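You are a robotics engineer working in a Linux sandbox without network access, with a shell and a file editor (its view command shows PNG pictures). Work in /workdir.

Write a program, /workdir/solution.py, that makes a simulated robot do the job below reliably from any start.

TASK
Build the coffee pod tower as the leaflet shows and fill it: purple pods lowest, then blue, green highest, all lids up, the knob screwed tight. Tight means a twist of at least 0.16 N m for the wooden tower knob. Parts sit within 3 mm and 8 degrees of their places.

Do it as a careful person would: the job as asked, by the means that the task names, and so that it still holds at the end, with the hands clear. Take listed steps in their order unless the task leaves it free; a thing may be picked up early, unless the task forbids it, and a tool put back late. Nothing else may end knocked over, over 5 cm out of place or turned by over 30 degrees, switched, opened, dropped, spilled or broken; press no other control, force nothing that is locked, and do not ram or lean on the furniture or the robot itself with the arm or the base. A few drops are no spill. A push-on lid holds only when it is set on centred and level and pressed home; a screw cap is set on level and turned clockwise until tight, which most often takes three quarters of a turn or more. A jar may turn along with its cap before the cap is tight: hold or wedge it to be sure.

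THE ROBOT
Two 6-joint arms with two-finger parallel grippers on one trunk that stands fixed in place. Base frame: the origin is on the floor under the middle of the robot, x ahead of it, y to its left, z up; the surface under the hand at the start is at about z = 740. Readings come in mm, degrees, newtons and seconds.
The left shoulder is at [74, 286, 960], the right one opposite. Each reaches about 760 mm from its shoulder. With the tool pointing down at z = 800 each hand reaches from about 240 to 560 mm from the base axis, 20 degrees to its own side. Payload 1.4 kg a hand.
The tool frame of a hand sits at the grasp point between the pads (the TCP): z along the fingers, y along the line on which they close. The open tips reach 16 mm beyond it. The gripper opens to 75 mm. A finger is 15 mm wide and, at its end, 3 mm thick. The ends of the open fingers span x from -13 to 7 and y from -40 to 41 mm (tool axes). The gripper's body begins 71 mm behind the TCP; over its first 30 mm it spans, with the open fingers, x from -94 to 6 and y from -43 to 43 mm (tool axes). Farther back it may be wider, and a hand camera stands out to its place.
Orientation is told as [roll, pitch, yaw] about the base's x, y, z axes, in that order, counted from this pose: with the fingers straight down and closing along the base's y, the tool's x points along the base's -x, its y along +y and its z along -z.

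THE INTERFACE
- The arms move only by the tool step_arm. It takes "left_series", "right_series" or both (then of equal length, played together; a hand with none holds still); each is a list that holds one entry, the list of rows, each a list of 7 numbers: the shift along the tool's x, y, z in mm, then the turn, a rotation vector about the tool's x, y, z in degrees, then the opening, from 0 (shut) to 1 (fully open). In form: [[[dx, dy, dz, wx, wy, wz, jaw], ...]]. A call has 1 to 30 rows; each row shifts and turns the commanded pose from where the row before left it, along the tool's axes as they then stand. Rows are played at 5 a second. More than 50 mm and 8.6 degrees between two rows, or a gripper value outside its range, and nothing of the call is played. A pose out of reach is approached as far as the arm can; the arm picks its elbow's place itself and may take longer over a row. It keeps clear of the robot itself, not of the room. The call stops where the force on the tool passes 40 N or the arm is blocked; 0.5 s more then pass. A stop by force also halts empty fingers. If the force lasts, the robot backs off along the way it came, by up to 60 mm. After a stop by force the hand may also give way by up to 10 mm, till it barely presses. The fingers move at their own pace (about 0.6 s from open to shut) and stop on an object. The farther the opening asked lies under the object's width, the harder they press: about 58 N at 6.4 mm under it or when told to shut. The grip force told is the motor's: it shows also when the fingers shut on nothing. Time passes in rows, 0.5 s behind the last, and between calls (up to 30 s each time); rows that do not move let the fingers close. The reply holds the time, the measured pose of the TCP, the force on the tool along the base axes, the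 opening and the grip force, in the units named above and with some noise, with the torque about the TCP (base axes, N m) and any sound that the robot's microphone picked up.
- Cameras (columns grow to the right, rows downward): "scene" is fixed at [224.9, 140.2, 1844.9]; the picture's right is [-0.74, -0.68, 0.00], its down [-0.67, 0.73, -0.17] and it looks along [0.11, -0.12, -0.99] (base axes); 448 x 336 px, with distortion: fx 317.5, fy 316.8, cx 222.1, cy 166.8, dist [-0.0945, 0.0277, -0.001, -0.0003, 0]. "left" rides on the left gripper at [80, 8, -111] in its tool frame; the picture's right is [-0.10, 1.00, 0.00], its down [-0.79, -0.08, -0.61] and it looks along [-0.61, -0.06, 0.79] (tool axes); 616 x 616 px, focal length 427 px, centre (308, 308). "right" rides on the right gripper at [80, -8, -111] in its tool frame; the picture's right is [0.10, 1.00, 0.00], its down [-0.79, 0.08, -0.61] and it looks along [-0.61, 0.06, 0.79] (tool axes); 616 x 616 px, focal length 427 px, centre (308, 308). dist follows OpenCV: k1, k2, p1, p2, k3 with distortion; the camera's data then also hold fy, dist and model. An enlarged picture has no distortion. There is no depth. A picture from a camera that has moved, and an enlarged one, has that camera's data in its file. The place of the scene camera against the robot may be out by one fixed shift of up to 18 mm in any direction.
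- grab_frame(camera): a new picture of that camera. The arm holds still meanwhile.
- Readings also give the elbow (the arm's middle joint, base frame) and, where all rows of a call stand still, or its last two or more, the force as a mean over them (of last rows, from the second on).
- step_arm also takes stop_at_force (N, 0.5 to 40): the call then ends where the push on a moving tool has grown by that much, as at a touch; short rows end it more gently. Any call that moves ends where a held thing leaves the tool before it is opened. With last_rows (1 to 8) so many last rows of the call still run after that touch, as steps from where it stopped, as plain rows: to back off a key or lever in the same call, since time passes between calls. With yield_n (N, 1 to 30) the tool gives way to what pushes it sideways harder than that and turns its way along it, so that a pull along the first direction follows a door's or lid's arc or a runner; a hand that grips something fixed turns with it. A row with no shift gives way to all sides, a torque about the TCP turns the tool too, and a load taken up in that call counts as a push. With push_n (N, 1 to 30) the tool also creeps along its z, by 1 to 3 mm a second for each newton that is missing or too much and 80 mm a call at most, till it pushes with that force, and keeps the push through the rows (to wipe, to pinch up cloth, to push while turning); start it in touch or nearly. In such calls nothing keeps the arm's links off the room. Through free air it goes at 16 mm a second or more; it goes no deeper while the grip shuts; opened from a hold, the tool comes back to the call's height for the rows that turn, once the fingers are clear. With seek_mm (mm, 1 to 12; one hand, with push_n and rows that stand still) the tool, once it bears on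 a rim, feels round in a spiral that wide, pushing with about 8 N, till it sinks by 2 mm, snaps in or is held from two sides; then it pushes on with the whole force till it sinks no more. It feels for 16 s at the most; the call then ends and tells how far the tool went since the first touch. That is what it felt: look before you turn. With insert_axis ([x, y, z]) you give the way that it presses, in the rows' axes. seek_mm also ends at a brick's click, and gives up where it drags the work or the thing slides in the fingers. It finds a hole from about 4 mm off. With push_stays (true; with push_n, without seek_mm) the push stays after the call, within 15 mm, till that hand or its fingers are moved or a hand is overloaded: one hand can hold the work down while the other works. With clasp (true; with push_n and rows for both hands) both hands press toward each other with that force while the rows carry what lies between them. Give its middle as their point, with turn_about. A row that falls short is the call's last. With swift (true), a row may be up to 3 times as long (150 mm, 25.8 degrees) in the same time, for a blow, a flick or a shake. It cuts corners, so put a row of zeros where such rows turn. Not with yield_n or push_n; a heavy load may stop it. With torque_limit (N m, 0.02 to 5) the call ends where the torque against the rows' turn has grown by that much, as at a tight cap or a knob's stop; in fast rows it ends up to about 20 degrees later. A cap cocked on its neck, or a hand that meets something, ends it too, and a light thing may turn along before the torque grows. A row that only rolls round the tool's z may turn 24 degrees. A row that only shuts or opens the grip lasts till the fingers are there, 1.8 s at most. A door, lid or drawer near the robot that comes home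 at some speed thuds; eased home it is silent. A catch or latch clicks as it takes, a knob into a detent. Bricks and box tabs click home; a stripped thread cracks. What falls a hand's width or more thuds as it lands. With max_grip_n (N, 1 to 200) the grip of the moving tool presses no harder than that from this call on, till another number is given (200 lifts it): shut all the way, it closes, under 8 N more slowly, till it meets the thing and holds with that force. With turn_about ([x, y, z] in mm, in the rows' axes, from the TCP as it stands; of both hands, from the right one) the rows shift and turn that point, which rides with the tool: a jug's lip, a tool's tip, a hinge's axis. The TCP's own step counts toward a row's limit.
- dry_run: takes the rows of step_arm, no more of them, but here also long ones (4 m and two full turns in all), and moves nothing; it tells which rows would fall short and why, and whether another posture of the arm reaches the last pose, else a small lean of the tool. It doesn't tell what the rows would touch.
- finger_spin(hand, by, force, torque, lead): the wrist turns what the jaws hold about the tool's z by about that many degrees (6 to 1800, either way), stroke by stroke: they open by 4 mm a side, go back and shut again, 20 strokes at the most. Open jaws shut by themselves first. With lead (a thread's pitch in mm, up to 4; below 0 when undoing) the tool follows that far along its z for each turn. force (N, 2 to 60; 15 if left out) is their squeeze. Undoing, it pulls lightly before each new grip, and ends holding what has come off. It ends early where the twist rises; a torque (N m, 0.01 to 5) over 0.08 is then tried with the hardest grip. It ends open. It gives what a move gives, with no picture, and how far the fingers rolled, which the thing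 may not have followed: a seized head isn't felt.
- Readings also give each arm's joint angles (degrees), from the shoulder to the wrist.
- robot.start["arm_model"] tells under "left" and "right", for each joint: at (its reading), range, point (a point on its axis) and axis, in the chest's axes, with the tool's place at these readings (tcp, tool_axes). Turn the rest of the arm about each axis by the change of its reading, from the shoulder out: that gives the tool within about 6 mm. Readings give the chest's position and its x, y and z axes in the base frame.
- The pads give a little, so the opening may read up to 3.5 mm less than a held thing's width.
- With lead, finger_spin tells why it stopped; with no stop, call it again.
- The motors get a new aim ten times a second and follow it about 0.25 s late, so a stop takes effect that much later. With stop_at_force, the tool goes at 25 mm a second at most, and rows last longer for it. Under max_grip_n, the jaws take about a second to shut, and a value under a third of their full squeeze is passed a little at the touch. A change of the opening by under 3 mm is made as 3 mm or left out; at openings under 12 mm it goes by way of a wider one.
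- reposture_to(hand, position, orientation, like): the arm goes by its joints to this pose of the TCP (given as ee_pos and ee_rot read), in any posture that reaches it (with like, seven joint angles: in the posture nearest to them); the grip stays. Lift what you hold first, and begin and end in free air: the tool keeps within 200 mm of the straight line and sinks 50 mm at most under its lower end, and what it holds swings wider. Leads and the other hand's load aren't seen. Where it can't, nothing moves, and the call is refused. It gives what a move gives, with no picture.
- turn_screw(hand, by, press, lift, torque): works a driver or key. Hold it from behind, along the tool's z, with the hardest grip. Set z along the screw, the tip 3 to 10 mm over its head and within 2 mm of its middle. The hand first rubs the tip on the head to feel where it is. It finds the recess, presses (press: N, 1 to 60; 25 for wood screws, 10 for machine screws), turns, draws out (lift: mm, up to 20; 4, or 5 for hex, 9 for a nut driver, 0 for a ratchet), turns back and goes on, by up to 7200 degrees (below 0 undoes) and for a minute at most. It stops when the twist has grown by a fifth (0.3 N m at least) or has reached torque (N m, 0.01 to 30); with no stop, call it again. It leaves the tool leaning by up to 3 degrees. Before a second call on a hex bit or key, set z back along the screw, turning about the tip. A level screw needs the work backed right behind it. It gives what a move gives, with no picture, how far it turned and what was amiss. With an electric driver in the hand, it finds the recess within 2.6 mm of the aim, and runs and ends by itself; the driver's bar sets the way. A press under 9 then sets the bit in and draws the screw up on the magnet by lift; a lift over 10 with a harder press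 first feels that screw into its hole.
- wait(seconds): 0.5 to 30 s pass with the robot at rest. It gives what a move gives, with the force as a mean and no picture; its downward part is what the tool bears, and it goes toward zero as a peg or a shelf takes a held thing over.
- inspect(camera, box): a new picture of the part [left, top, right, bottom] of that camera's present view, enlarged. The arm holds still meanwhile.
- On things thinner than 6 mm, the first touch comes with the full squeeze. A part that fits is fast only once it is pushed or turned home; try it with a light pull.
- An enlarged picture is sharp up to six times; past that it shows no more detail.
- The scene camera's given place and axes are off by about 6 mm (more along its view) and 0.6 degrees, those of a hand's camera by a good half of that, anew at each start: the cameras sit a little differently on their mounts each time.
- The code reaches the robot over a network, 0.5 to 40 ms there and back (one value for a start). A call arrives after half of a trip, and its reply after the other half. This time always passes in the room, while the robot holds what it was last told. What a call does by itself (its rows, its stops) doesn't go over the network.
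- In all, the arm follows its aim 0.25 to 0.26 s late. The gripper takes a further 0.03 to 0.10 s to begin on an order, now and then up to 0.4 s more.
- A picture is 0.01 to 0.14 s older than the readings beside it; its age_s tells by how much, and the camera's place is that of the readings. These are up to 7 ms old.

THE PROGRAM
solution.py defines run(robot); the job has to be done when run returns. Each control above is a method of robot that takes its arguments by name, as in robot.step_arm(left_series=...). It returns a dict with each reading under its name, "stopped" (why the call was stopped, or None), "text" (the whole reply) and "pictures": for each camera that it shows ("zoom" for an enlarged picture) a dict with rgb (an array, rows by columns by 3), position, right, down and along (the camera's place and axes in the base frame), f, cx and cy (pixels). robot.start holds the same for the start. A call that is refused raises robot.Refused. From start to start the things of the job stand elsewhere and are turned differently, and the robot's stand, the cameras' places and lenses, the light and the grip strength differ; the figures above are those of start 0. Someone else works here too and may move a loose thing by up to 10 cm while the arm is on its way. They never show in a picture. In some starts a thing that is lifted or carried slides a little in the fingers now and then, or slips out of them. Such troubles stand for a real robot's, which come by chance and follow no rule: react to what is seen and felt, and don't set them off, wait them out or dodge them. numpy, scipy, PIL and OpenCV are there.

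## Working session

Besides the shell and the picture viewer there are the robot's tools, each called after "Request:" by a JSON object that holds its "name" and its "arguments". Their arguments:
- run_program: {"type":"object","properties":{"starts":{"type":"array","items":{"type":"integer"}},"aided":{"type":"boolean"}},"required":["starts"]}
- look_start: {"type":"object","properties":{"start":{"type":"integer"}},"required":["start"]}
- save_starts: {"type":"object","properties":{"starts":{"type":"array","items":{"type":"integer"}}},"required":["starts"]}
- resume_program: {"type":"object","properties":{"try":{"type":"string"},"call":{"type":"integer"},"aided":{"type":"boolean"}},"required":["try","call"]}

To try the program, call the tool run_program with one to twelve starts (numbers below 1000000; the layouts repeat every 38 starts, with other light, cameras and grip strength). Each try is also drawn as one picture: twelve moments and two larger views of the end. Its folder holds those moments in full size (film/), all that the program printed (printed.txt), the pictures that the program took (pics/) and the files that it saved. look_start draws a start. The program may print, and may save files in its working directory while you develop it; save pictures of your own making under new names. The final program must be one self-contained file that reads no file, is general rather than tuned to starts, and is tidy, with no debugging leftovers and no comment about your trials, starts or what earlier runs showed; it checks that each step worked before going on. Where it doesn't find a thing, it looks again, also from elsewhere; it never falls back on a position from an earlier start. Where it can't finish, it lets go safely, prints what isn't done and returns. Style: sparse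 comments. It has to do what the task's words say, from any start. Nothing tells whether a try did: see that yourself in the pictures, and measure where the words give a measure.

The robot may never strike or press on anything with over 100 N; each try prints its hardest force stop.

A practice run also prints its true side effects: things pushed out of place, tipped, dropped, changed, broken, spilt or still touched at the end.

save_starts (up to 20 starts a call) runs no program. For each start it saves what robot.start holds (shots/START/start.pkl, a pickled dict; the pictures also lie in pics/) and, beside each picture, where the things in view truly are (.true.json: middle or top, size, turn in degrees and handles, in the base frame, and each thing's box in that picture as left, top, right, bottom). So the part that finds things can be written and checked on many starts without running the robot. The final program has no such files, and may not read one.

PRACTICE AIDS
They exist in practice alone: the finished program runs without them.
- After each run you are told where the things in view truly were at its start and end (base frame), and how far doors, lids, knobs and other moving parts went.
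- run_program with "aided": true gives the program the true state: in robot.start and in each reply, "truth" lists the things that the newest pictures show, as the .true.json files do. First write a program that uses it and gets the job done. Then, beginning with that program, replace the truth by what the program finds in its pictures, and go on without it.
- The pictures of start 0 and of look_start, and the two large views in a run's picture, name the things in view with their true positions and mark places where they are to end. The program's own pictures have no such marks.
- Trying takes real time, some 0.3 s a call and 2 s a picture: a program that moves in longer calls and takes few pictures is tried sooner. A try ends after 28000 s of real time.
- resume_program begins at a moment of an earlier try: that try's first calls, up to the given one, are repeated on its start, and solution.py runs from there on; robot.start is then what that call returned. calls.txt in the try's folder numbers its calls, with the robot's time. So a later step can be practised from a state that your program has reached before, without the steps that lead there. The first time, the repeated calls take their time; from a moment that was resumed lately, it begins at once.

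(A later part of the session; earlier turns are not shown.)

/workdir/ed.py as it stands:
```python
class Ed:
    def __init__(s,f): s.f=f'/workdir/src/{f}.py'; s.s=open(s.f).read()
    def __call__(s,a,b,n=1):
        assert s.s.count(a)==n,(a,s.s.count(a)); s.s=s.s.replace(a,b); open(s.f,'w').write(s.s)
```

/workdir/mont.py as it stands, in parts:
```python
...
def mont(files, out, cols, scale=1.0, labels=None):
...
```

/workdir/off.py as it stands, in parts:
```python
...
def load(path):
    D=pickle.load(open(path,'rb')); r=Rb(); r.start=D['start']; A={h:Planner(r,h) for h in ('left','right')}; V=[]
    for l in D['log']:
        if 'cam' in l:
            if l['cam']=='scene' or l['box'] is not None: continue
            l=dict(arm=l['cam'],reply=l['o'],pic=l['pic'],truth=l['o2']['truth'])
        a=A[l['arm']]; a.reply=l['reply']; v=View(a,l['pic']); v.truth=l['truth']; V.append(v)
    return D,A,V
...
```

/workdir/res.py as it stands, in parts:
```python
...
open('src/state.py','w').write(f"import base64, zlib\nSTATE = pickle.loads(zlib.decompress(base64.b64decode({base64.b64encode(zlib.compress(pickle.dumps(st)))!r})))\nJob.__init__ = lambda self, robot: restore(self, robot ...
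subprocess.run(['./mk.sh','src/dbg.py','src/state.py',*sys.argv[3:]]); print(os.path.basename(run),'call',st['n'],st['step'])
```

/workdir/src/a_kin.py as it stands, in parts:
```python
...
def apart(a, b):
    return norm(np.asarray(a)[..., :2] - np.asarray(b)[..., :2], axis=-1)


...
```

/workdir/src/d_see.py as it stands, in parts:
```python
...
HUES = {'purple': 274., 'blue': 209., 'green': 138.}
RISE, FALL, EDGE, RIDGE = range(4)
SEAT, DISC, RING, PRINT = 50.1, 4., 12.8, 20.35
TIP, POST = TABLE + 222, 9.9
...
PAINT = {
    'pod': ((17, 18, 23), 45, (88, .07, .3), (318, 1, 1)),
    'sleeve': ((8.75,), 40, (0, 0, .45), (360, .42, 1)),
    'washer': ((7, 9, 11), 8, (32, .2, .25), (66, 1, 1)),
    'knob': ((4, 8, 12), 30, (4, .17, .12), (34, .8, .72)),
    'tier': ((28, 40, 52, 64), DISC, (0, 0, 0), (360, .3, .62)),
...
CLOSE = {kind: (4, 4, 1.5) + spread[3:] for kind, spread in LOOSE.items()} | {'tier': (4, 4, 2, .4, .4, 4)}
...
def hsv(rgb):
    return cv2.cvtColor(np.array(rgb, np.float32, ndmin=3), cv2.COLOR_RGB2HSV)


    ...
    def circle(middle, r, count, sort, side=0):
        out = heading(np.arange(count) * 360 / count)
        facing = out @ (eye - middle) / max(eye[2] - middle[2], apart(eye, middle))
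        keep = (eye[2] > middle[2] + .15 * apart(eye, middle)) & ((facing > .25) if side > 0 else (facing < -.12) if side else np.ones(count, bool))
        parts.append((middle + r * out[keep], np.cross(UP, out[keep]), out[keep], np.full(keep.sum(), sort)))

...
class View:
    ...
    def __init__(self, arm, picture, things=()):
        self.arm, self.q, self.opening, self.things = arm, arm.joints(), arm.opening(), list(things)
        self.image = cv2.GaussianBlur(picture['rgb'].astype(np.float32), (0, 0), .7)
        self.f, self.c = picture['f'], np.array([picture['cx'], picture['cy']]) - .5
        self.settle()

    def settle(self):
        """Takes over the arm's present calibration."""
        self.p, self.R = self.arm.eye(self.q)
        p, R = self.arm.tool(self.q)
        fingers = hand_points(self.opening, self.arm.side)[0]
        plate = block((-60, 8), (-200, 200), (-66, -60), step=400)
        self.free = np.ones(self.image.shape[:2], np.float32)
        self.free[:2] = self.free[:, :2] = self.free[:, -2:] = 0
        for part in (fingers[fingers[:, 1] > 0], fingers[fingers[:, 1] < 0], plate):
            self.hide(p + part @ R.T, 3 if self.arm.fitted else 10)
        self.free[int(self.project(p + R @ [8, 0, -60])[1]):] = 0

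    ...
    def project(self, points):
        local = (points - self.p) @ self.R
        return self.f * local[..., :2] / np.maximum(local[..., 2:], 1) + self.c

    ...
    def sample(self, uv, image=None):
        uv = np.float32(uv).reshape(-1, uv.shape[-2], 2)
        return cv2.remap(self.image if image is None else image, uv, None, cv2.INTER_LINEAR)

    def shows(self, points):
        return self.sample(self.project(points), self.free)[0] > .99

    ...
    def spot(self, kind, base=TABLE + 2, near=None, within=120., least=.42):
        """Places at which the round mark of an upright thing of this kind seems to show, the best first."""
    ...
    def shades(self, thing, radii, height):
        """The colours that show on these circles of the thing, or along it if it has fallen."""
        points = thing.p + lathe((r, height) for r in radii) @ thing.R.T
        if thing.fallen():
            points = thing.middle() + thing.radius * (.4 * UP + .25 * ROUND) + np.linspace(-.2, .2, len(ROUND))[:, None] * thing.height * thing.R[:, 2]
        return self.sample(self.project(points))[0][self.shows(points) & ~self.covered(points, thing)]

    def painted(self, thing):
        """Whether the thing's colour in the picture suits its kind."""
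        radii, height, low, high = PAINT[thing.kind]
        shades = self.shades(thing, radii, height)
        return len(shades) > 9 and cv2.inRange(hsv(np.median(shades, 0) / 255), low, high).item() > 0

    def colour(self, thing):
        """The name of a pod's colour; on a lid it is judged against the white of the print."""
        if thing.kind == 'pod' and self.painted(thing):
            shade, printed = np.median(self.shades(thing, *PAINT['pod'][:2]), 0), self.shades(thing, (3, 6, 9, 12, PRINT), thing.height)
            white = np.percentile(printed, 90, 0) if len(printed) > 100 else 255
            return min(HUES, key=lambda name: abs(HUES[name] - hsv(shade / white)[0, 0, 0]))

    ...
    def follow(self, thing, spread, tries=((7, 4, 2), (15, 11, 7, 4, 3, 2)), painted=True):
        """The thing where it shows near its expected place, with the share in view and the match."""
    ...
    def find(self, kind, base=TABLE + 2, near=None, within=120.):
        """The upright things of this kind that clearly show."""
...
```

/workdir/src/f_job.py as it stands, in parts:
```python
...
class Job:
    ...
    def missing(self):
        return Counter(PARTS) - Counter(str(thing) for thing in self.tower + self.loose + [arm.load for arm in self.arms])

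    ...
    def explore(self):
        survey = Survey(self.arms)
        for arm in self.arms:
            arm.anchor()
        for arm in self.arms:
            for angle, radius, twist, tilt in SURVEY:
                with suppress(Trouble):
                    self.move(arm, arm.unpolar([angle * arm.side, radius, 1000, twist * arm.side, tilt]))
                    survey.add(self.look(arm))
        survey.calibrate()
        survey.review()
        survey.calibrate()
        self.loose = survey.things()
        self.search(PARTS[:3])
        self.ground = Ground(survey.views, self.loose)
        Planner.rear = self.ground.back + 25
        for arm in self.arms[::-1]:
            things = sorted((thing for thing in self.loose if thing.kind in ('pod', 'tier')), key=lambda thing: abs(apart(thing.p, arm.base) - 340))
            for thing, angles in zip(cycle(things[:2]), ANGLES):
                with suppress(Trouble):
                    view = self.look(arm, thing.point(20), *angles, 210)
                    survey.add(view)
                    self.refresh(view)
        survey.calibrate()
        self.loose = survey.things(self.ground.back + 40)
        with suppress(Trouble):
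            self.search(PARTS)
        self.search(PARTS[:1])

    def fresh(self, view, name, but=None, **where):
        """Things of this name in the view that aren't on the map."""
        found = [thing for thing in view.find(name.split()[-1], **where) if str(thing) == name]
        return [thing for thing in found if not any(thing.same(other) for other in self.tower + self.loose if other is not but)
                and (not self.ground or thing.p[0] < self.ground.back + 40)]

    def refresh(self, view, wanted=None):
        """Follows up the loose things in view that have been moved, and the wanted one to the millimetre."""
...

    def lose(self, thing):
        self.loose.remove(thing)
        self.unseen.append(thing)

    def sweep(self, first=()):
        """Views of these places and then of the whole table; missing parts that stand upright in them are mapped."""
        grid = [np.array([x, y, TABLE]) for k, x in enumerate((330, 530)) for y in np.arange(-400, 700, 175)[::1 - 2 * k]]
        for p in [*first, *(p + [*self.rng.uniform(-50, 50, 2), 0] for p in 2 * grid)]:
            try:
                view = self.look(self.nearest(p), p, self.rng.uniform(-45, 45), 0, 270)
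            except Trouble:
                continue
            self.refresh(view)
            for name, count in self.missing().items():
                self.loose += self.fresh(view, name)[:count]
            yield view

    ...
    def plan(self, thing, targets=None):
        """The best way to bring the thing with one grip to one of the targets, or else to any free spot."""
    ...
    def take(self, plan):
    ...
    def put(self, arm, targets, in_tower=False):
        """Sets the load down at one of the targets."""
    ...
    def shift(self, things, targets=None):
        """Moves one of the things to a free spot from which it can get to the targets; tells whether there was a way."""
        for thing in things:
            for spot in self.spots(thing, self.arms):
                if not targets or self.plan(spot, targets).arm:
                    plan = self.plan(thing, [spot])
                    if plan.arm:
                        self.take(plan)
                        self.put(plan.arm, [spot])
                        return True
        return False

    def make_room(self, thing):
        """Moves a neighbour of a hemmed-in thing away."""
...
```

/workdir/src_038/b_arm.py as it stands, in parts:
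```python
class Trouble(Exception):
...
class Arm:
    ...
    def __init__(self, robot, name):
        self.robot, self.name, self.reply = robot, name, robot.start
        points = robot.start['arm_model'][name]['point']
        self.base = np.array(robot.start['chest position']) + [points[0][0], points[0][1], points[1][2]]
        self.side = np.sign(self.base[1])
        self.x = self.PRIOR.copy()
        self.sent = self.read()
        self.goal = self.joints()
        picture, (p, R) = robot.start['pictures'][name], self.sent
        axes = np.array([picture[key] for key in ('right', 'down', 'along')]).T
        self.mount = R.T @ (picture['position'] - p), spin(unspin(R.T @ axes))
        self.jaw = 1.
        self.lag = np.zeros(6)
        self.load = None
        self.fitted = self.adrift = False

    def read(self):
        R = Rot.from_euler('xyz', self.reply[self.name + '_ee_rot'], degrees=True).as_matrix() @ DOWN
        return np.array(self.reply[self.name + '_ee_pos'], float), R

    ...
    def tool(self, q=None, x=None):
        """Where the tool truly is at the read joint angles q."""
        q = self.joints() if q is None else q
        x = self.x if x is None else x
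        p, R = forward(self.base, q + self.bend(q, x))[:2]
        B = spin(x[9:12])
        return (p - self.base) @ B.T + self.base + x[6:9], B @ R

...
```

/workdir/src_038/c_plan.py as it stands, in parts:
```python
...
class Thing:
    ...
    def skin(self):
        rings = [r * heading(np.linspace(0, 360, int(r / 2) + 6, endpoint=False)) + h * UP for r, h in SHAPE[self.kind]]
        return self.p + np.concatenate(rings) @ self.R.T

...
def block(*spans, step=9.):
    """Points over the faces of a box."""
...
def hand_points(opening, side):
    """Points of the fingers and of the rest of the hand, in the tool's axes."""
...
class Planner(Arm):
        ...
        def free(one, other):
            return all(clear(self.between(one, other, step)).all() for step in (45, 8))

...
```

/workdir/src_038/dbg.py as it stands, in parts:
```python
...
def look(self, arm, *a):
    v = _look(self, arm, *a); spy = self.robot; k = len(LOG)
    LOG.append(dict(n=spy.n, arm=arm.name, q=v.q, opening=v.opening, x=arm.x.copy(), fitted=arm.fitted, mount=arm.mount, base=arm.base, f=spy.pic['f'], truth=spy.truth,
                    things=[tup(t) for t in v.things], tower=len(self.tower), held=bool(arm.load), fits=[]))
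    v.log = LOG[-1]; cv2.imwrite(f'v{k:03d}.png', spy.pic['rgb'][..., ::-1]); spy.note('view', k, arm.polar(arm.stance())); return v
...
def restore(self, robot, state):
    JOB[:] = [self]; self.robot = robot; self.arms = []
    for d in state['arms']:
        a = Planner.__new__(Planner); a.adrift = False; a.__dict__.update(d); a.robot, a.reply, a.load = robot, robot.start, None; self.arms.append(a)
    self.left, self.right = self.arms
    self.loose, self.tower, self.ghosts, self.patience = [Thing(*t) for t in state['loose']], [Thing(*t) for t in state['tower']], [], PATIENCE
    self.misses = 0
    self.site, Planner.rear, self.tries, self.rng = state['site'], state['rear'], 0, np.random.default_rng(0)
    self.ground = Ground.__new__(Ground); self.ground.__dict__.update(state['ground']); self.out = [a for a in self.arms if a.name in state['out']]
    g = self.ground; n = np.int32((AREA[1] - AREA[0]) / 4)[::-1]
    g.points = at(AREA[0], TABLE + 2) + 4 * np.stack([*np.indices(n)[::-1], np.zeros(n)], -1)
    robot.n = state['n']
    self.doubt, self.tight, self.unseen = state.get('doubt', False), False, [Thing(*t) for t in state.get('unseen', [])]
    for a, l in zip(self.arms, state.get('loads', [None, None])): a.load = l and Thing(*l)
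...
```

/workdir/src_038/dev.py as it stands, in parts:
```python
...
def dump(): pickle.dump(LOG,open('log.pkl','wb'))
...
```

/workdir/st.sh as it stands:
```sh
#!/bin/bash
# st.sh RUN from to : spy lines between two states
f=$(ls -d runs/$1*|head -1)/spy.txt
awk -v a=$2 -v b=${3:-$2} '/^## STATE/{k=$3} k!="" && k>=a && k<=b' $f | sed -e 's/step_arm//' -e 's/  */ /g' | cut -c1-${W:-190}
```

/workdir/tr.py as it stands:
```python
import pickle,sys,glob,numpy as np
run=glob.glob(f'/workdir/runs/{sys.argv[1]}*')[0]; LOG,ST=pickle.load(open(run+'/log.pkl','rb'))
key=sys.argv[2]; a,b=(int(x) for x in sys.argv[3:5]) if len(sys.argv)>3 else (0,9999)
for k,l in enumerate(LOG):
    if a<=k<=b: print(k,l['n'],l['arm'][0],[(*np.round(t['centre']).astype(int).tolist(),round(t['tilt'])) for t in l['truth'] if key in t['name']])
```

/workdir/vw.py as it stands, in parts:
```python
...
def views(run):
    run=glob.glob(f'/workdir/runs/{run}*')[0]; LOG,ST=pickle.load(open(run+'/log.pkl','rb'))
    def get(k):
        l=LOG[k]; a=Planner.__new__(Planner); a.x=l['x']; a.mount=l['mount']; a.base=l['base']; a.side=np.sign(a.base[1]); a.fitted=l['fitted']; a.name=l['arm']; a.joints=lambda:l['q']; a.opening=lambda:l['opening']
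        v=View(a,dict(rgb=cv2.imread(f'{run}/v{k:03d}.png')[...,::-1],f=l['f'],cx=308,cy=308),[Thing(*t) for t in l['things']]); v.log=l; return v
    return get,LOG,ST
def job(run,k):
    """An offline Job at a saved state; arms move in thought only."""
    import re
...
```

View /workdir/runs/039_start46/film.png

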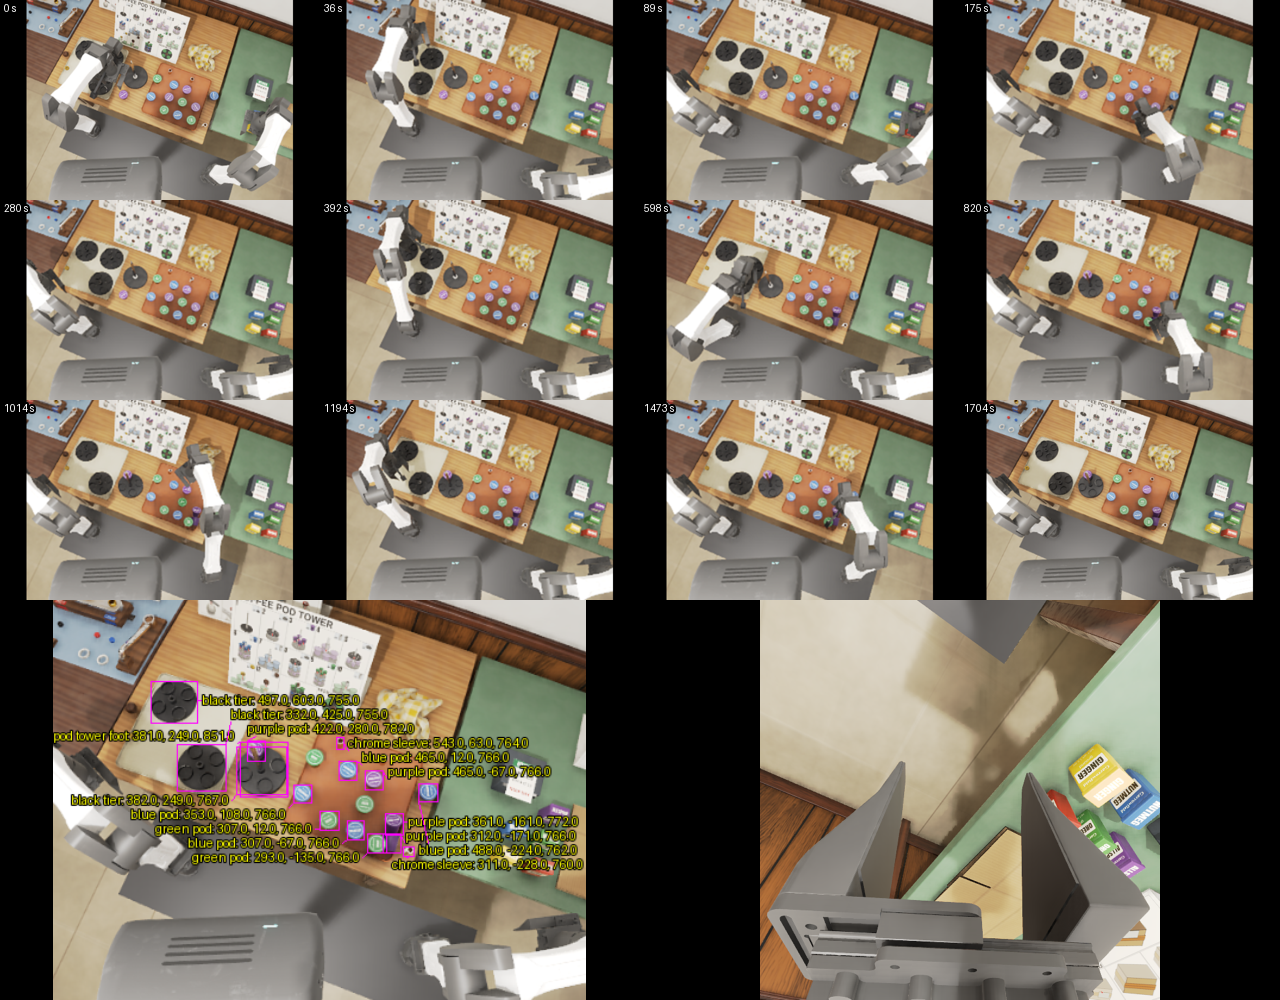

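```bash
cd /workdir; python tr.py 039_start46 purple 30 90 | awk '{k=$0; sub(/^[0-9]+ [0-9]+ . /,"",k); if(k!=p) print; p=k}' | cut -c1-170; ./st.sh 039_start46 0 8 | grep "^##" | grep -v "sink\|follow\|gauge\|align" | cut -c1-200 | head -90
```

```text
30 99 l [(308, 259, 762, 0), (386, 12, 766, 0), (386, -146, 766, 0), (465, -67, 766, 0)]
66 217 l [(289, 180, 762, 0), (386, 12, 766, 0), (386, -146, 766, 0), (465, -67, 766, 0)]
70 245 r [(404, -137, 812, 5), (386, 12, 766, 0), (389, -147, 768, 5), (465, -67, 766, 0)]
71 258 l [(361, -161, 772, 32), (386, 12, 766, 0), (312, -171, 766, 80), (465, -67, 766, 0)]
84 430 l [(361, -161, 772, 32), (422, 279, 813, 0), (312, -171, 766, 80), (465, -67, 766, 0)]
85 445 l [(361, -161, 772, 32), (422, 280, 782, 0), (312, -171, 766, 80), (465, -67, 766, 0)]
## STATE 0 tower 0 call 206 t 420.9 cpu 177
## view 64 [-11.5 334.9 897.4 1.4 -20. ]
## > shift ((<purple pod [327.4 250.6 742. ] lean 0.7 yaw -0.0>))
## > take (plan(4.3 left <purple pod [327.4 250.6 742. ] lean 0.7 yaw -0.0> [-10.6 269.7 784.7 0.6 -10. ] (43, (-2, 0, 0), 64, 12, 49.6)))
## view 65 [-12.3 270. 844.6 1.7 -10. ]
## view 66 [-11.3 268.9 833.6 1.3 -10. ]
## ! take Trouble('the purple pod has been moved')
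## ! shift Trouble('the purple pod has been moved')
## STATE 1 tower 0 call 217 t 436.5 cpu 181
## view 67 [-11.5 334.7 897.8 1.4 -20. ]
## > shift ((<purple pod [303.8 169.9 740.9] lean 0.3 yaw 0.0>))
## > take (plan(5.0 right <purple pod [303.8 169.9 740.9] lean 0.3 yaw 0.0> [ 62.6 527.2 783.2 -2.6 -20. ] (43, (-2, 0, 0), 64, 12, 49.6)))
## view 68 [ 63.8 490.5 869.3 -1.2 -20. ]
## view 69 [ 62.4 524.6 832.5 -2.4 -20. ]
## > put (right, (<purple pod [ 394. -164. 744.] lean 0.0 yaw 0.0>))
## > exact (right, [ 392.8 -165.2 814.7 40. -20.2], <purple pod [ 394. -164. 744.] lean 0.0 yaw 0.0>, False)
## view 70 [ 22. 359.1 814.7 18. -20.2]
## < exact ([ 395.1 -163.4 782.5], R)
## < shift True
## STATE 2 tower 0 call 254 t 484.8 cpu 186
## view 71 [-11.6 334.6 897.9 1.4 -20. ]
## > carry_foot (<foot [461.7 228.8 740.2] lean 0.1 yaw 0.1>)
## view 72 [-10.1 338.1 905. 0. -25. ]
## STATE 3 tower 0 call 283 t 519.3 cpu 187
## view 73 [-12.6 270.5 960. 1.7 -10. ]
## > feel_post (<foot [399.9 233.9 740.3] lean 0.1 yaw 0.1>)
## view 74 [-11. 276.4 905. -0. -25. ]
## view 75 [-10.8 276.3 905. -0. -25. ]
## STATE 4 tower 1 call 325 t 569.3 cpu 190
## > add (tier)
## > take (plan(6.1 left <tier [530.4 413.9 743.9] lean 0.1 yaw 0.2> [ 10.1 439.9 763.6 20.2 -40. ] (3, (7, 0, 16), 56, 200, 44.2)))
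## view 76 [ 12.6 484.2 834.9 16. -10. ]
## view 77 [ 9.8 439. 813.9 20.1 -40. ]
## > put (left, (<tier [400.1 234.2 756. ] lean 0.0 yaw 79.3>), True)
## > exact (left, [ 361.2 206.8 1005.3 379.1 -41.3], <tier [400.1 234.2 756. ] lean 0.0 yaw 79.3>, True)
## > sight (left, [ 361.2 206.8 1005.3 379.1 -41.3], <tier [400.1 234.2 756. ] lean 0.0 yaw 79.3>)
## view 78 [ -3.7 275.8 1005.3 22.8 -41.3]
## view 79 [ -27.3 368.5 1005.3 46.4 -41.3]
## view 80 [ -17.2 315.5 1005.3 36.3 -41.3]
## < sight [ 0.1 -0.2 0. ]
## < exact ([357.6 205.3 777.3], R)
## > lower (left, <tier [400.1 234.2 756. ] lean 0.0 yaw 79.3>, [357.6 205.3 777.3], R)
## > enter (left, [357.6 205.3 983.3], R, 9)
## < enter [357.6 205.3 983.3]
## > square (left, [357.6 205.3 777.3], R, 963.28)
## > thread (left, 755.50, 12)
## > slide (776.78, 12)
## < slide 0.43
## STATE 5 tower 1 call 403 t 641.6 cpu 193
## > confirm (<tier [400.1 234.2 756. ] lean 0.0 yaw 79.3>)
## view 81 [-12.7 273.1 925.5 1.7 -20. ]
## > perch (view, <tier [400.1 234.2 756. ] lean 0.0 yaw 79.3>)
## < perch <tier [400.2 235.2 757. ] lean 0.1 yaw 79.5>
## < confirm True
## STATE 6 tower 2 call 406 t 644.3 cpu 193
## > add (purple pod)
## > take (plan(5.2 left <purple pod [394.6 -4.1 743. ] lean 0.3 yaw 0.0> [-42.2 450.4 785.7 -7.8 -10. ] (43, (-2, 0, 0), 64, 12, 49.6)))
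## view 82 [-43.3 450.4 845.6 1. -10. ]
## view 83 [-42. 450.2 836.5 -8. -10. ]
## > put (left, (<purple pod [371.8 276.5 760. ] lean 0.0 yaw 0.0>, <purple pod [358.9 206.8 760. ] lean 0.0 yaw 0.0>, <purple pod [428.5 193.9 760. ] lean 0.0 yaw 0.0>, <purple pod [441.5 2
## > exact (left, [438.7 262.8 829.6 10. -10. ], <purple pod [441.5 263.6 760. ] lean 0.0 yaw 0.0>, True)
## view 84 [ -5.6 380.7 829.7 15.6 -10. ]
## < exact ([438.7 263.5 798.9], R)
## > lower (left, <purple pod [441.5 263.6 760. ] lean 0.0 yaw 0.0>, [438.7 263.5 798.9], R)
## > enter (left, [438.7 263.5 807.9], R, 9)
## < enter [438.7 263.5 807.9]
## STATE 7 tower 2 call 443 t 690.1 cpu 204
## > confirm (<purple pod [441.5 263.6 760. ] lean 0.0 yaw 0.0>)
## view 85 [ -5.5 380.6 829.9 15.6 -9.8]
## > perch (view, <purple pod [441.5 263.6 760. ] lean 0.0 yaw 0.0>)
## < perch <purple pod [441.9 264.1 760.1] lean 0.1 yaw -0.0>
## < confirm True
## STATE 8 tower 3 call 445 t 690.8 cpu 205
## > add (purple pod)
## > take (plan(7.2 right <purple pod [ 394. -164. 744.] lean 0.0 yaw 0.0> [ 22.1 359.1 785.7 7.9 -40. ] (43, (-2, 0, 0), 64, 12, 49.6)))
## view 86 [ 23.8 361. 842.9 -1.7 -10. ]
## ! take Trouble('the purple pod is not where it was')
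## ! add Trouble('the purple pod is not where it was')
```

```bash
cd /workdir && cat > t20.py <<'E'
from vw import *
get,LOG,ST=views('039_start46')
for t in ST[0]['loose']: print(t[0],t[3],t[1].round(),end='; ')
print()
t=Thing('pod',[394,-164,744],colour='purple')
for k in range(0,71):
    v=get(k); 
    if k<20: v.arm.x=[l for l in LOG[:64] if l['arm']==v.arm.name][-1]['x']; v.arm.fitted=True; v.settle()
    if v.shows(t.skin()).any() and apart(v.p,t.p)<1.8*(v.p[2]-790):
        f,seen,s=v.follow(t,CLOSE['pod']); F=[(x.colour,x.p.round()) for x in v.find('pod') if apart(x.p,t.p)<25]
        print(k,v.arm.name,round(seen,2),round(s,2),v.colour(f),f.p,F,[(x.colour or x.kind,x.p.round()) for x in v.things if apart(x.p,t.p)<60])
E
python t20.py
```

```text
tier None [530. 414. 744.]; pod blue [366.  94. 744.]; pod green [ 311. -159.  745.]; pod blue [474.  -4. 743.]; tier None [530. 587. 743.]; tier None [357. 413. 744.]; pod blue [ 486. -242.  743.]; pod green [479.  95. 744.]; washer None [382. 655. 743.]; foot None [462. 229. 740.]; pod blue [312. -78. 744.]; knob None [460. 698. 743.]; pod green [393. -81. 743.]; sleeve None [547. -96. 743.]; pod green [316.   1. 744.]; sleeve None [ 313. -240.  743.]; sleeve None [556.  42. 743.]; pod purple [327. 251. 742.]; pod purple [395.  -4. 743.]; pod purple [474. -88. 742.]; 
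0 left 0.84 0.72 purple [ 389.18 -163.15  743.32] [('purple', array([ 390., -165.,  742.]))] []
1 left 1.0 0.83 purple [ 389.74 -161.94  743.56] [('purple', array([ 391., -163.,  742.]))] []
2 left 1.0 0.86 purple [ 390.17 -160.55  744.13] [('purple', array([ 392., -162.,  742.]))] []
3 left 0.59 0.71 purple [ 388.87 -162.22  743.42] [('purple', array([ 389., -164.,  742.]))] []
10 right 1.0 0.0 None [ 389.25 -160.9   744.15] [] []
11 right 1.0 0.0 None [ 390.05 -160.43  744.59] [] []
12 right 0.41 0.0 None [ 389.76 -161.9   743.55] [] []
13 right 0.67 0.0 None [ 389.7  -160.93  744.41] [] []
14 right 0.66 0.0 None [ 389.12 -160.88  744.23] [] []
15 right 1.0 0.0 None [ 390.52 -161.52  744.41] [] []
17 right 0.16 0.0 None [ 389.17 -160.5   744.11] [] []
18 right 0.46 0.0 None [ 389.25 -159.24  744.17] [] []
20 right 1.0 0.0 None [ 388.41 -158.12  743.29] [] []
21 right 0.98 0.0 None [ 388.11 -159.6   743.88] [] []
24 right 0.2 0.0 None [ 395.94 -161.66  744.4 ] [] []
25 right 0.41 0.98 purple [ 388.57 -160.8   743.35] [] []
27 right 0.46 0.0 None [ 391.28 -161.59  744.33] [] []
37 right 1.0 0.0 None [ 390.16 -159.84  744.7 ] [] []
38 right 0.53 0.0 None [ 388.64 -160.55  743.9 ] [] []
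50 right 0.26 0.0 None [ 390.7  -160.4   744.07] [] []
51 right 1.0 0.0 None [ 389.65 -160.18  745.03] [] []
52 right 0.26 0.0 None [ 387.89 -163.92  743.71] [] []
70 right 0.75 0.73 purple [ 389.59 -164.13  743.78] [('purple', array([ 390., -164.,  743.]))] [('purple', array([ 409., -156.,  785.]))]
```

```bash
cd /workdir && cat > t21.py <<'E'
from vw import *
get,LOG,ST=views('039_start46')
ims=[]
for k in (1,10,11,15,20,37,51,70):
    v=get(k); v.arm.x=[l for l in LOG[:64] if l['arm']==v.arm.name][-1]['x']; v.arm.fitted=True; v.settle(); v.things=[]
    o=[]
    for p in ([390,-162,744],[395,-4,744],[474,-88,744],[311,-159,744]):
        t=Thing('pod',p,colour='purple')
        f,seen,s=v.follow(t,CLOSE['pod'],painted=False)
        if seen>.4:
            sh=np.median(v.shades(f,*PAINT['pod'][:2]),0); w=np.percentile(v.shades(f,(3,6,9,12,PRINT),45),90,0)
            o.append((p[:2],round(s,2),sh.round(),hsv(sh/255)[0,0].round(2),hsv(sh/w)[0,0].round(2)))
    print(k); [print('   ',*x) for x in o]
    u=np.int32(v.project(np.array([390,-162,780.]))); im=np.uint8(v.image[...,::-1]); im=cv2.copyMakeBorder(im,150,150,150,150,0)[u[1]:u[1]+300,u[0]:u[0]+300]; ims.append(im)
mont(ims,'/workdir/view/m.png',4,1,labels=(1,10,11,15,20,37,51,70))
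E
python t21.py
```

```text
1
    [390, -162] 0.83 [169. 134. 173.] [294.83   0.22   0.68] [284.85   0.18   0.8 ]
    [395, -4] 0.9 [163. 126. 170.] [290.68   0.26   0.67] [282.52   0.23   0.78]
    [311, -159] 0.81 [170. 192. 161.] [104.15   0.16   0.75] [120.1    0.11   0.88]
10
    [390, -162] 0.97 [202. 147. 170.] [335.31   0.27   0.79] [288.7    0.17   0.83]
    [474, -88] 0.92 [217. 153. 184.] [331.25   0.3    0.85] [307.81   0.2    0.86]
    [311, -159] 0.94 [151. 182. 122.] [91.37  0.33  0.71] [122.66   0.24   0.83]
11
    [390, -162] 0.98 [212. 150. 181.] [330.5    0.29   0.83] [306.47   0.22   0.84]
    [474, -88] 0.85 [205. 141. 174.] [328.84   0.31   0.8 ] [302.9    0.23   0.81]
    [311, -159] 1.0 [194. 204. 157.] [73.24  0.23  0.8 ] [108.52   0.13   0.86]
15
    [390, -162] 0.93 [203. 138. 172.] [329.01   0.32   0.8 ] [300.07   0.23   0.8 ]
    [474, -88] 0.95 [222. 156. 190.] [329.31   0.3    0.87] [311.72   0.23   0.87]
    [311, -159] 0.96 [140. 187. 116.] [99.81  0.38  0.73] [121.68   0.3    0.81]
20
    [390, -162] 0.77 [172. 117. 149.] [324.59   0.32   0.67] [284.93   0.24   0.75]
    [395, -4] 0.8 [198. 134. 169.] [326.82   0.32   0.78] [294.48   0.25   0.8 ]
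    [474, -88] 0.8 [213. 137. 185.] [322.33   0.35   0.83] [304.22   0.28   0.84]
    [311, -159] 0.77 [176. 186. 140.] [73.63  0.25  0.73] [117.83   0.15   0.85]
37
    [390, -162] 0.82 [200. 137. 171.] [328.22   0.32   0.79] [296.05   0.23   0.8 ]
    [311, -159] 0.83 [146. 187. 120.] [97.03  0.36  0.74] [122.52   0.27   0.82]
51
    [390, -162] 0.87 [177. 115. 155.] [321.82   0.35   0.69] [288.54   0.28   0.75]
    [474, -88] 0.88 [218. 150. 188.] [326.74   0.32   0.86] [307.7    0.24   0.86]
    [311, -159] 0.96 [129. 177. 105.] [99.73  0.41  0.69] [122.7    0.33   0.79]
70
    [390, -162] 0.71 [100.  47.  99.] [300.88   0.53   0.39] [280.22   0.55   0.54]
    [395, -4] 0.72 [203. 142. 169.] [333.46   0.3    0.8 ] [301.15   0.19   0.81]
    [474, -88] 0.34 [172. 133. 124.] [11.27  0.28  0.67] [338.65   0.04   0.9 ]
```

View /workdir/view/m.png

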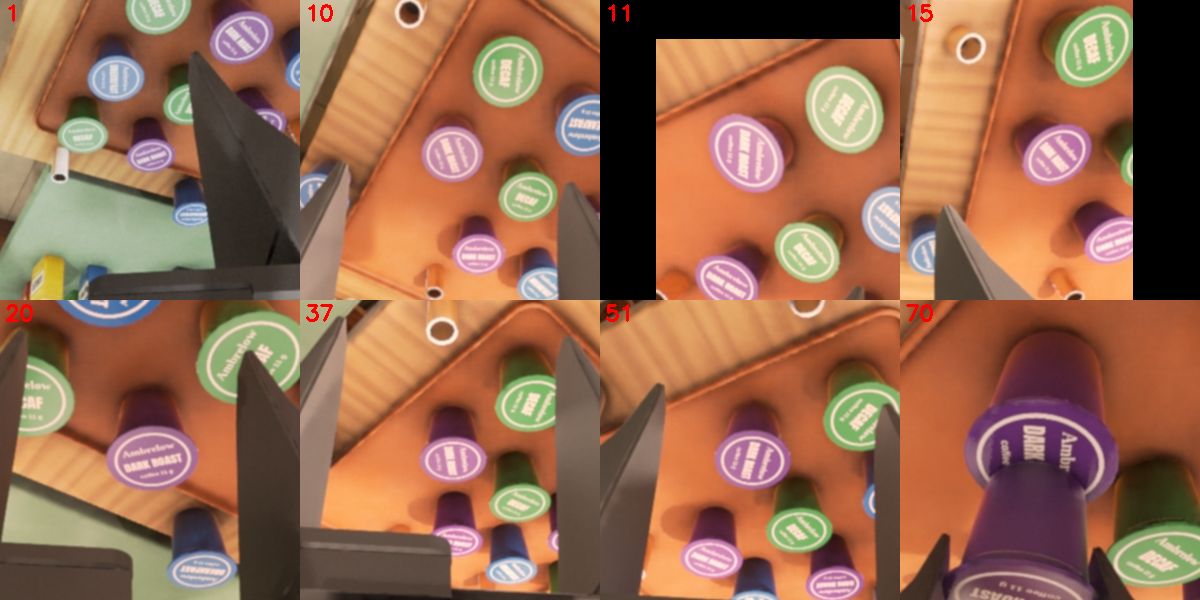

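```bash
cd /workdir && cat > t22.py <<'E'
from vw import *
rows={}
for d in sorted(glob.glob('runs/03[3-9]*')):
    run=d.split('/')[1]; get,LOG,ST=views(run)
    if not ST or ST[0]['step']: continue
    pods=[Thing(*t) for t in ST[0]['loose'] if t[0]=='pod']
    if run=='038_start42': continue
    n0=[k for k,l in enumerate(LOG) if l['n']<=ST[0]['n']]
    for k in n0[:20]:
        v=get(k); v.arm.x=[LOG[j] for j in n0 if LOG[j]['arm']==v.arm.name][-1]['x']; v.arm.fitted=True; v.settle(); v.things=pods
        r=rows.setdefault((run[4:],v.arm.name),dict(fin=[],plate=[],pods=[]))
        p,R=v.arm.tool(v.q); row=int(v.project(p+R@[8,0,-60])[1])
        m=cv2.erode(np.uint8(v.free[:row]==0),np.ones((25,25),np.uint8),borderValue=0)>0
        r['fin'].append(v.image[:row][m].mean(0)); r['plate'].append(v.image[row+20:,150:450].reshape(-1,3).mean(0))
        for t in pods:
            if not v.shows(t.skin()).any() or apart(t.p,v.p)>1.8*(v.p[2]-790): continue
            f,seen,s=v.follow(t,CLOSE['pod'],[(7,4,2)],False)
            if seen>.45 and s>.62:
                P=v.shades(f,(3,6,9,12,PRINT),45); L=v.shades(f,(17,18,23),45)
                if len(P)>100: r['pods'].append((t.colour,np.median(L,0),np.percentile(P,90,0),np.percentile(P,98,0)))
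pickle.dump(rows,open('wb.pkl','wb'))
E
OMP_NUM_THREADS=1 python t22.py; cat > t23.py <<'E'
import pickle,numpy as np
np.set_printoptions(precision=2,suppress=True,linewidth=200)
rows=pickle.load(open('wb.pkl','rb'))
def ch(c): c=np.log(np.array(c)); return (c-c[...,1:2])[...,[0,2]]
T=[]
for key,r in rows.items():
    by={c:[x for x in r['pods'] if x[0]==c] for c in ('purple','blue','green')}
    if min(map(len,by.values()))<1: continue
    lid=np.mean([np.median(ch([x[1] for x in b]),0) for b in by.values()],0)
    T.append((key,np.r_[lid,np.median(ch([x[2] for x in r['pods']]),0),np.median(ch([x[3] for x in r['pods']]),0),np.median(ch(r['fin']),0),ch(r['fin'][0]),np.median(ch(r['plate']),0),np.std(ch(r['fin']),0)]))
A=np.array([t[1] for t in T]); print(len(A)); print('lid | p90 | p98 | fin | fin0 | plate | sd'); print(A.mean(0)); print(A.std(0)); 
for k in np.argsort(A[:,2]-A[:,3])[[0,1,2,3,-4,-3,-2,-1]]: print(T[k][0],A[k])
print(np.corrcoef(A[:,0:12:2].T)); print(np.corrcoef(A[:,1:12:2].T))
E
python t23.py
```

```text
80
lid | p90 | p98 | fin | fin0 | plate | sd
[-0.11  0.08 -0.03  0.03 -0.02  0.02  0.04 -0.07  0.05 -0.06  0.03 -0.06  0.02  0.02]
[0.05 0.03 0.03 0.02 0.02 0.02 0.04 0.04 0.04 0.04 0.04 0.03 0.   0.  ]
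('start39', 'right') [-0.17  0.11 -0.08  0.07 -0.06  0.06 -0.04 -0.02 -0.04 -0.01 -0.04 -0.04  0.01  0.01]
('start33', 'right') [-0.19  0.15 -0.07  0.06 -0.06  0.06 -0.04  0.02 -0.04  0.03 -0.03  0.01  0.01  0.01]
('start40', 'right') [-0.19  0.11 -0.07  0.06 -0.06  0.05 -0.03 -0.05 -0.03 -0.03 -0.02 -0.05  0.02  0.02]
('start42', 'left') [-0.21  0.14 -0.12  0.01 -0.11  0.   -0.07  0.02 -0.07  0.02 -0.09  0.02  0.01  0.01]
('start43', 'left') [-0.    0.05 -0.    0.01  0.    0.01  0.1  -0.09  0.11 -0.09  0.08 -0.08  0.01  0.01]
('start47', 'right') [-0.09  0.07  0.    0.01  0.01  0.01  0.07 -0.06  0.08 -0.07  0.07 -0.08  0.02  0.03]
('start17', 'left') [-0.1  -0.02 -0.    0.   -0.    0.    0.1  -0.14  0.1  -0.13  0.07 -0.1   0.01  0.02]
('start46', 'right') [ 0.04 -0.02  0.09 -0.03  0.1  -0.04  0.2  -0.16  0.2  -0.15  0.18 -0.15  0.02  0.02]
[[1.   0.77 0.73 0.84 0.81 0.82]
 [0.77 1.   0.99 0.81 0.76 0.83]
 [0.73 0.99 1.   0.78 0.74 0.82]
 [0.84 0.81 0.78 1.   0.97 0.95]
 [0.81 0.76 0.74 0.97 1.   0.94]
 [0.82 0.83 0.82 0.95 0.94 1.  ]]
[[1.   0.61 0.59 0.73 0.69 0.58]
 [0.61 1.   0.98 0.42 0.44 0.42]
 [0.59 0.98 1.   0.43 0.44 0.42]
 [0.73 0.42 0.43 1.   0.96 0.85]
 [0.69 0.44 0.44 0.96 1.   0.86]
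 [0.58 0.42 0.42 0.85 0.86 1.  ]]
```

```bash
cd /workdir && cat > t24.py <<'E'
from vw import *
rows=pickle.load(open('wb.pkl','rb'))
def ch(c): c=np.log(np.array(c)); return (c-c[...,1:2])[...,[0,2]]
A=[]
for d in sorted(glob.glob('runs/03[3-9]*')):
    run=d.split('/')[1]; get,LOG,ST=views(run)
    for name in ('left','right'):
        if (run[4:],name) not in rows or not ST or ST[0]['step']: continue
        r=rows[run[4:],name]; by={c:[x for x in r['pods'] if x[0]==c] for c in ('purple','blue','green')}
        if min(map(len,by.values()))<1: continue
        lid=np.mean([np.median(ch([x[1] for x in b]),0) for b in by.values()],0)
        v=get([k for k,l in enumerate(LOG) if l['arm']==name][0])
        p,R=v.arm.tool(v.q); F=hand_points(v.opening,v.arm.side)[0]; F=F[(F[:,0]<2)&(F[:,2]<0)&(F[:,2]>-45)]
        S=v.sample(v.project(p+F@R.T))[0]; S=S[S.min(1)>0]
        P=p+block((-30,-5),(-1,1),(-42,-25),step=4)@R.T
        P=np.concatenate([P+s*(v.opening/2)*R[:,1] for s in(-1,1)]); S2=v.sample(v.project(P))[0]
        A.append(np.r_[lid,np.median(ch(r['fin']),0),np.median(ch(S+1),0),ch(S2.mean(0)),np.median(S,0)[1],S2.mean(0)[1],len(S),S2.min()])
A=np.array(A); print(A.mean(0)); print(A.std(0)); print(A.min(0)); print(A.max(0))
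for j in (0,1):
    for k in (2,4,6):
        c=np.polyfit(A[:,k+j],A[:,j],1); print(j,k,c,np.std(A[:,j]-np.polyval(c,A[:,k+j])).round(3),np.std(A[:,2+j]-A[:,k+j]).round(3))
im=np.uint8(v.image[...,::-1]).copy()
for uv in v.project(p+F@R.T): cv2.circle(im,tuple(np.int32(uv)),2,(0,0,255),-1)
for uv in v.project(P): cv2.circle(im,tuple(np.int32(uv)),2,(0,255,0),-1)
cv2.imwrite('view/m.png',im)
E
python t24.py
```

```text
[ -0.12   0.08   0.04  -0.06   0.05  -0.07   0.08  -0.1   73.96  83.29 156.    46.33]
[ 0.05  0.04  0.04  0.04  0.05  0.04  0.06  0.06 16.39 24.49  0.   12.97]
[ -0.26  -0.02  -0.07  -0.16  -0.08  -0.17  -0.1   -0.29  42.83  48.66 156.     6.24]
[  0.04   0.15   0.2    0.03   0.2    0.04   0.23   0.02 129.23 155.98 156.    80.35]
0 2 [ 0.89 -0.15] 0.026 0.0
0 4 [ 0.78 -0.16] 0.031 0.018
0 6 [ 0.57 -0.16] 0.034 0.034
1 2 [0.68 0.13] 0.024 0.0
1 4 [0.55 0.12] 0.027 0.017
1 6 [0.28 0.11] 0.031 0.039
```

View /workdir/view/m.png

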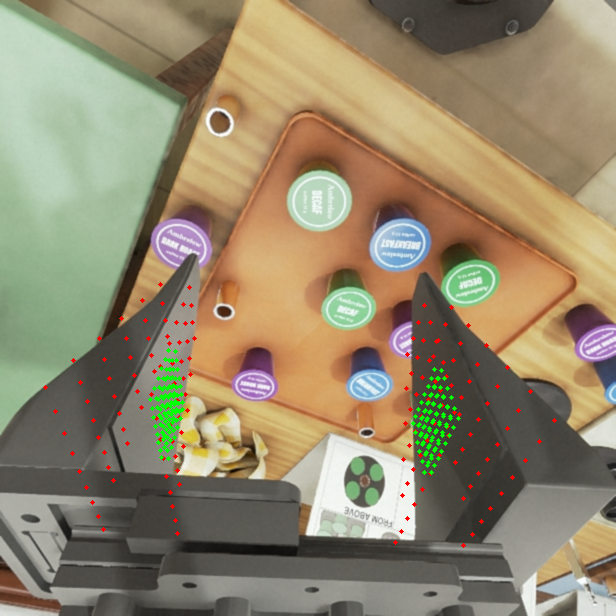

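```bash
cd /workdir && cat > e_tmp.py <<'E'
from ed import Ed
r=Ed('d_see')
r("RISE, FALL, EDGE, RIDGE = range(4)\n","# The fingers' red, green and blue in a picture without a colour cast.\nGREY = np.array([1.05, 1., .93])\nRISE, FALL, EDGE, RIDGE = range(4)\n")
r("(88, .07, .3), (318, 1, 1)","(75, .07, .3), (335, 1, 1)")
r('''        self.settle()

    def settle(self):''','''        self.settle()
        if arm.balance is None:
            arm.balance = self.balance()
        self.image = np.minimum(self.image * arm.balance, 255, dtype=np.float32)

    def balance(self):
        """Gains that take off the colour cast which shows on the fingers."""
        (p, R), points = self.arm.tool(self.q), hand_points(self.opening, self.arm.side)[0]
        points = points[(points[:, 0] < 2) & (np.abs(points[:, 2] + 22) < 22)]
        shades = self.sample(self.project(p + points @ R.T))[0] + 1
        return (GREY / np.median(shades / shades[:, 1:2], 0)) ** .75

    def settle(self):''')
r=Ed('b_arm')
r("        self.load = None\n","        self.load = self.balance = None\n")
r=Ed('f_job')
r('''            self.refresh(view)
            for name, count in self.missing().items():
                self.loose += self.fresh(view, name)[:count]
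            yield view
''','''            self.notice(view)
            yield view
''')
r('''    def lose(self, thing):''','''    def notice(self, view):
        """Maps the moved parts in view, and the missing ones that stand upright."""
        self.refresh(view)
        for name, count in self.missing().items():
            self.loose += self.fresh(view, name)[:count]

    def lose(self, thing):''')
r('''        """Views of these places and then of the whole table; missing parts that stand upright in them are mapped."""''','''        """Views of these places and then of the whole table."""''')
r('''                    if plan.arm:
                        self.take(plan)
                        self.put(plan.arm, [spot])
''','''                    if plan.arm:
                        self.notice(self.look(plan.arm, spot.p, 0, -10, 260))
                        if any(apart(spot.p, other.p) < spot.radius + other.radius + 3 for other in self.loose if other is not thing):
                            raise Trouble('the free spot is taken')
                        self.take(plan)
                        self.put(plan.arm, [spot])
''')
s=open('vw.py').read()
s=s.replace("a.opening=lambda:l['opening']\n","a.opening=lambda:l['opening']\n        k0=[j for j,m in enumerate(LOG) if m['arm']==l['arm']][0]\n        if k!=k0 and l['arm'] not in B: get(k0)\n        a.balance=B.get(l['arm'])\n")
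s=s.replace("v.log=l; return v","v.log=l; B[l['arm']]=a.balance; return v").replace("    def get(k):","    B={}\n    def get(k):")
open('vw.py','w').write(s)
s=open('src/dbg.py').read()
s=s.replace("a.adrift = False; a.__dict__","a.adrift = False; a.balance = None; a.__dict__"); open('src/dbg.py','w').write(s)
E
python e_tmp.py; cat > t25.py <<'E'
from vw import *
for run in sys.argv[1:]:
    get,LOG,ST=views(run)
    th=[Thing(*t) for t in ST[0]['loose']]
    n0=[k for k,l in enumerate(LOG) if l['n']<=ST[0]['n']][:36]
    H={}
    for k in n0:
        v=get(k); v.arm.x=[LOG[j] for j in n0 if LOG[j]['arm']==v.arm.name][-1]['x']; v.arm.fitted=True; v.settle(); v.things=th
        H.setdefault((v.arm.name,'gain'),[v.arm.balance])
        for t in th:
            if not v.shows(t.skin()).any() or apart(t.p,v.p)>1.5*(v.p[2]-790): continue
            f,seen,s=v.follow(t,CLOSE[t.kind],[(7,4,2)],False)
            if seen>.45 and s>.62:
                S=v.shades(f,*PAINT[t.kind][:2])
                if len(S)>9: H.setdefault((v.arm.name,str(t)),[]).append([*hsv(np.median(S,0)/255)[0,0],v.painted(f),v.colour(f)==t.colour])
    print(run)
    for key in sorted(H):
        a=np.array(H[key])
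        print('  ',*key,a[0] if key[1]=='gain' else f'n {len(a)} h {a[:,0].min():.0f}-{a[:,0].max():.0f} s {a[:,1].min():.2f}-{a[:,1].max():.2f} v {a[:,2].min():.2f}-{a[:,2].max():.2f} ok {a[:,3].mean():.2f} {a[:,4].mean():.2f}')
E
OMP_NUM_THREADS=1 python t25.py 039_start46 039_start42 034_start17
```

```text
039_start46
   left blue pod n 17 h 208-218 s 0.28-0.63 v 0.66-0.86 ok 1.00 1.00
   left foot n 6 h 27-360 s 0.01-0.06 v 0.28-0.40 ok 1.00 1.00
   left gain [0.95 1.   1.04]
   left green pod n 19 h 127-140 s 0.17-0.41 v 0.60-0.79 ok 1.00 1.00
   left knob n 2 h 20-22 s 0.40-0.45 v 0.37-0.51 ok 1.00 1.00
   left purple pod n 16 h 270-277 s 0.20-0.37 v 0.63-0.86 ok 1.00 1.00
   left sleeve n 9 h 11-358 s 0.03-0.08 v 0.72-0.94 ok 1.00 1.00
   left tier n 17 h 1-317 s 0.01-0.05 v 0.22-0.29 ok 1.00 1.00
   left washer n 3 h 49-50 s 0.65-0.69 v 0.69-0.78 ok 1.00 1.00
   right blue pod n 18 h 204-217 s 0.23-0.67 v 0.64-0.88 ok 1.00 1.00
   right foot n 2 h 23-24 s 0.12-0.13 v 0.38-0.49 ok 1.00 1.00
   right gain [0.9  1.   1.06]
   right green pod n 24 h 101-126 s 0.18-0.54 v 0.47-0.80 ok 1.00 1.00
   right purple pod n 10 h 290-300 s 0.21-0.37 v 0.58-0.84 ok 1.00 1.00
   right sleeve n 13 h 19-108 s 0.02-0.21 v 0.77-0.91 ok 1.00 1.00
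039_start42
   left blue pod n 10 h 195-215 s 0.23-0.72 v 0.66-0.92 ok 1.00 1.00
   left foot n 7 h 169-201 s 0.02-0.03 v 0.31-0.42 ok 1.00 1.00
   left gain [1.1  1.   0.94]
   left green pod n 7 h 141-145 s 0.16-0.34 v 0.74-0.96 ok 1.00 1.00
   left knob n 5 h 19-23 s 0.27-0.40 v 0.51-0.72 ok 0.80 1.00
   left purple pod n 9 h 269-276 s 0.13-0.30 v 0.71-0.92 ok 1.00 1.00
   left sleeve n 1 h 14-14 s 0.05-0.05 v 0.87-0.87 ok 1.00 1.00
   left tier n 16 h 188-214 s 0.02-0.07 v 0.26-0.42 ok 1.00 1.00
   left washer n 5 h 51-55 s 0.51-0.65 v 0.82-0.97 ok 1.00 1.00
   right blue pod n 26 h 202-216 s 0.25-0.55 v 0.70-0.98 ok 1.00 1.00
   right foot n 3 h 28-31 s 0.04-0.04 v 0.30-0.37 ok 1.00 1.00
   right gain [0.96 1.   1.  ]
   right green pod n 28 h 128-141 s 0.15-0.47 v 0.71-0.94 ok 1.00 1.00
   right purple pod n 29 h 274-282 s 0.21-0.46 v 0.54-0.91 ok 1.00 1.00
   right sleeve n 13 h 23-132 s 0.01-0.10 v 0.80-0.96 ok 1.00 1.00
   right tier n 4 h 23-332 s 0.01-0.04 v 0.22-0.26 ok 1.00 1.00
034_start17
   left blue pod n 12 h 183-214 s 0.08-0.67 v 0.90-1.00 ok 1.00 1.00
   left foot n 8 h 29-36 s 0.03-0.04 v 0.41-0.55 ok 1.00 1.00
   left gain [0.97 1.   1.05]
   left green pod n 7 h 129-161 s 0.08-0.32 v 0.84-1.00 ok 1.00 1.00
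   left knob n 4 h 19-22 s 0.36-0.42 v 0.44-0.55 ok 1.00 1.00
   left purple pod n 8 h 259-277 s 0.06-0.32 v 0.87-1.00 ok 0.88 0.88
   left sleeve n 5 h 11-303 s 0.01-0.06 v 0.91-0.94 ok 1.00 1.00
   left tier n 23 h 19-47 s 0.01-0.06 v 0.25-0.51 ok 1.00 1.00
   left washer n 3 h 45-50 s 0.68-0.71 v 0.88-0.92 ok 1.00 1.00
   right blue pod n 20 h 206-216 s 0.28-0.61 v 0.74-0.88 ok 1.00 1.00
   right foot n 3 h 79-87 s 0.01-0.02 v 0.30-0.34 ok 1.00 1.00
   right gain [0.97 1.   1.05]
   right green pod n 22 h 129-148 s 0.17-0.58 v 0.57-0.84 ok 1.00 1.00
   right purple pod n 34 h 258-276 s 0.18-0.53 v 0.46-0.87 ok 1.00 1.00
   right sleeve n 12 h 16-224 s 0.02-0.11 v 0.73-0.90 ok 1.00 1.00
   right tier n 1 h 181-181 s 0.02-0.02 v 0.24-0.24 ok 1.00 1.00
```

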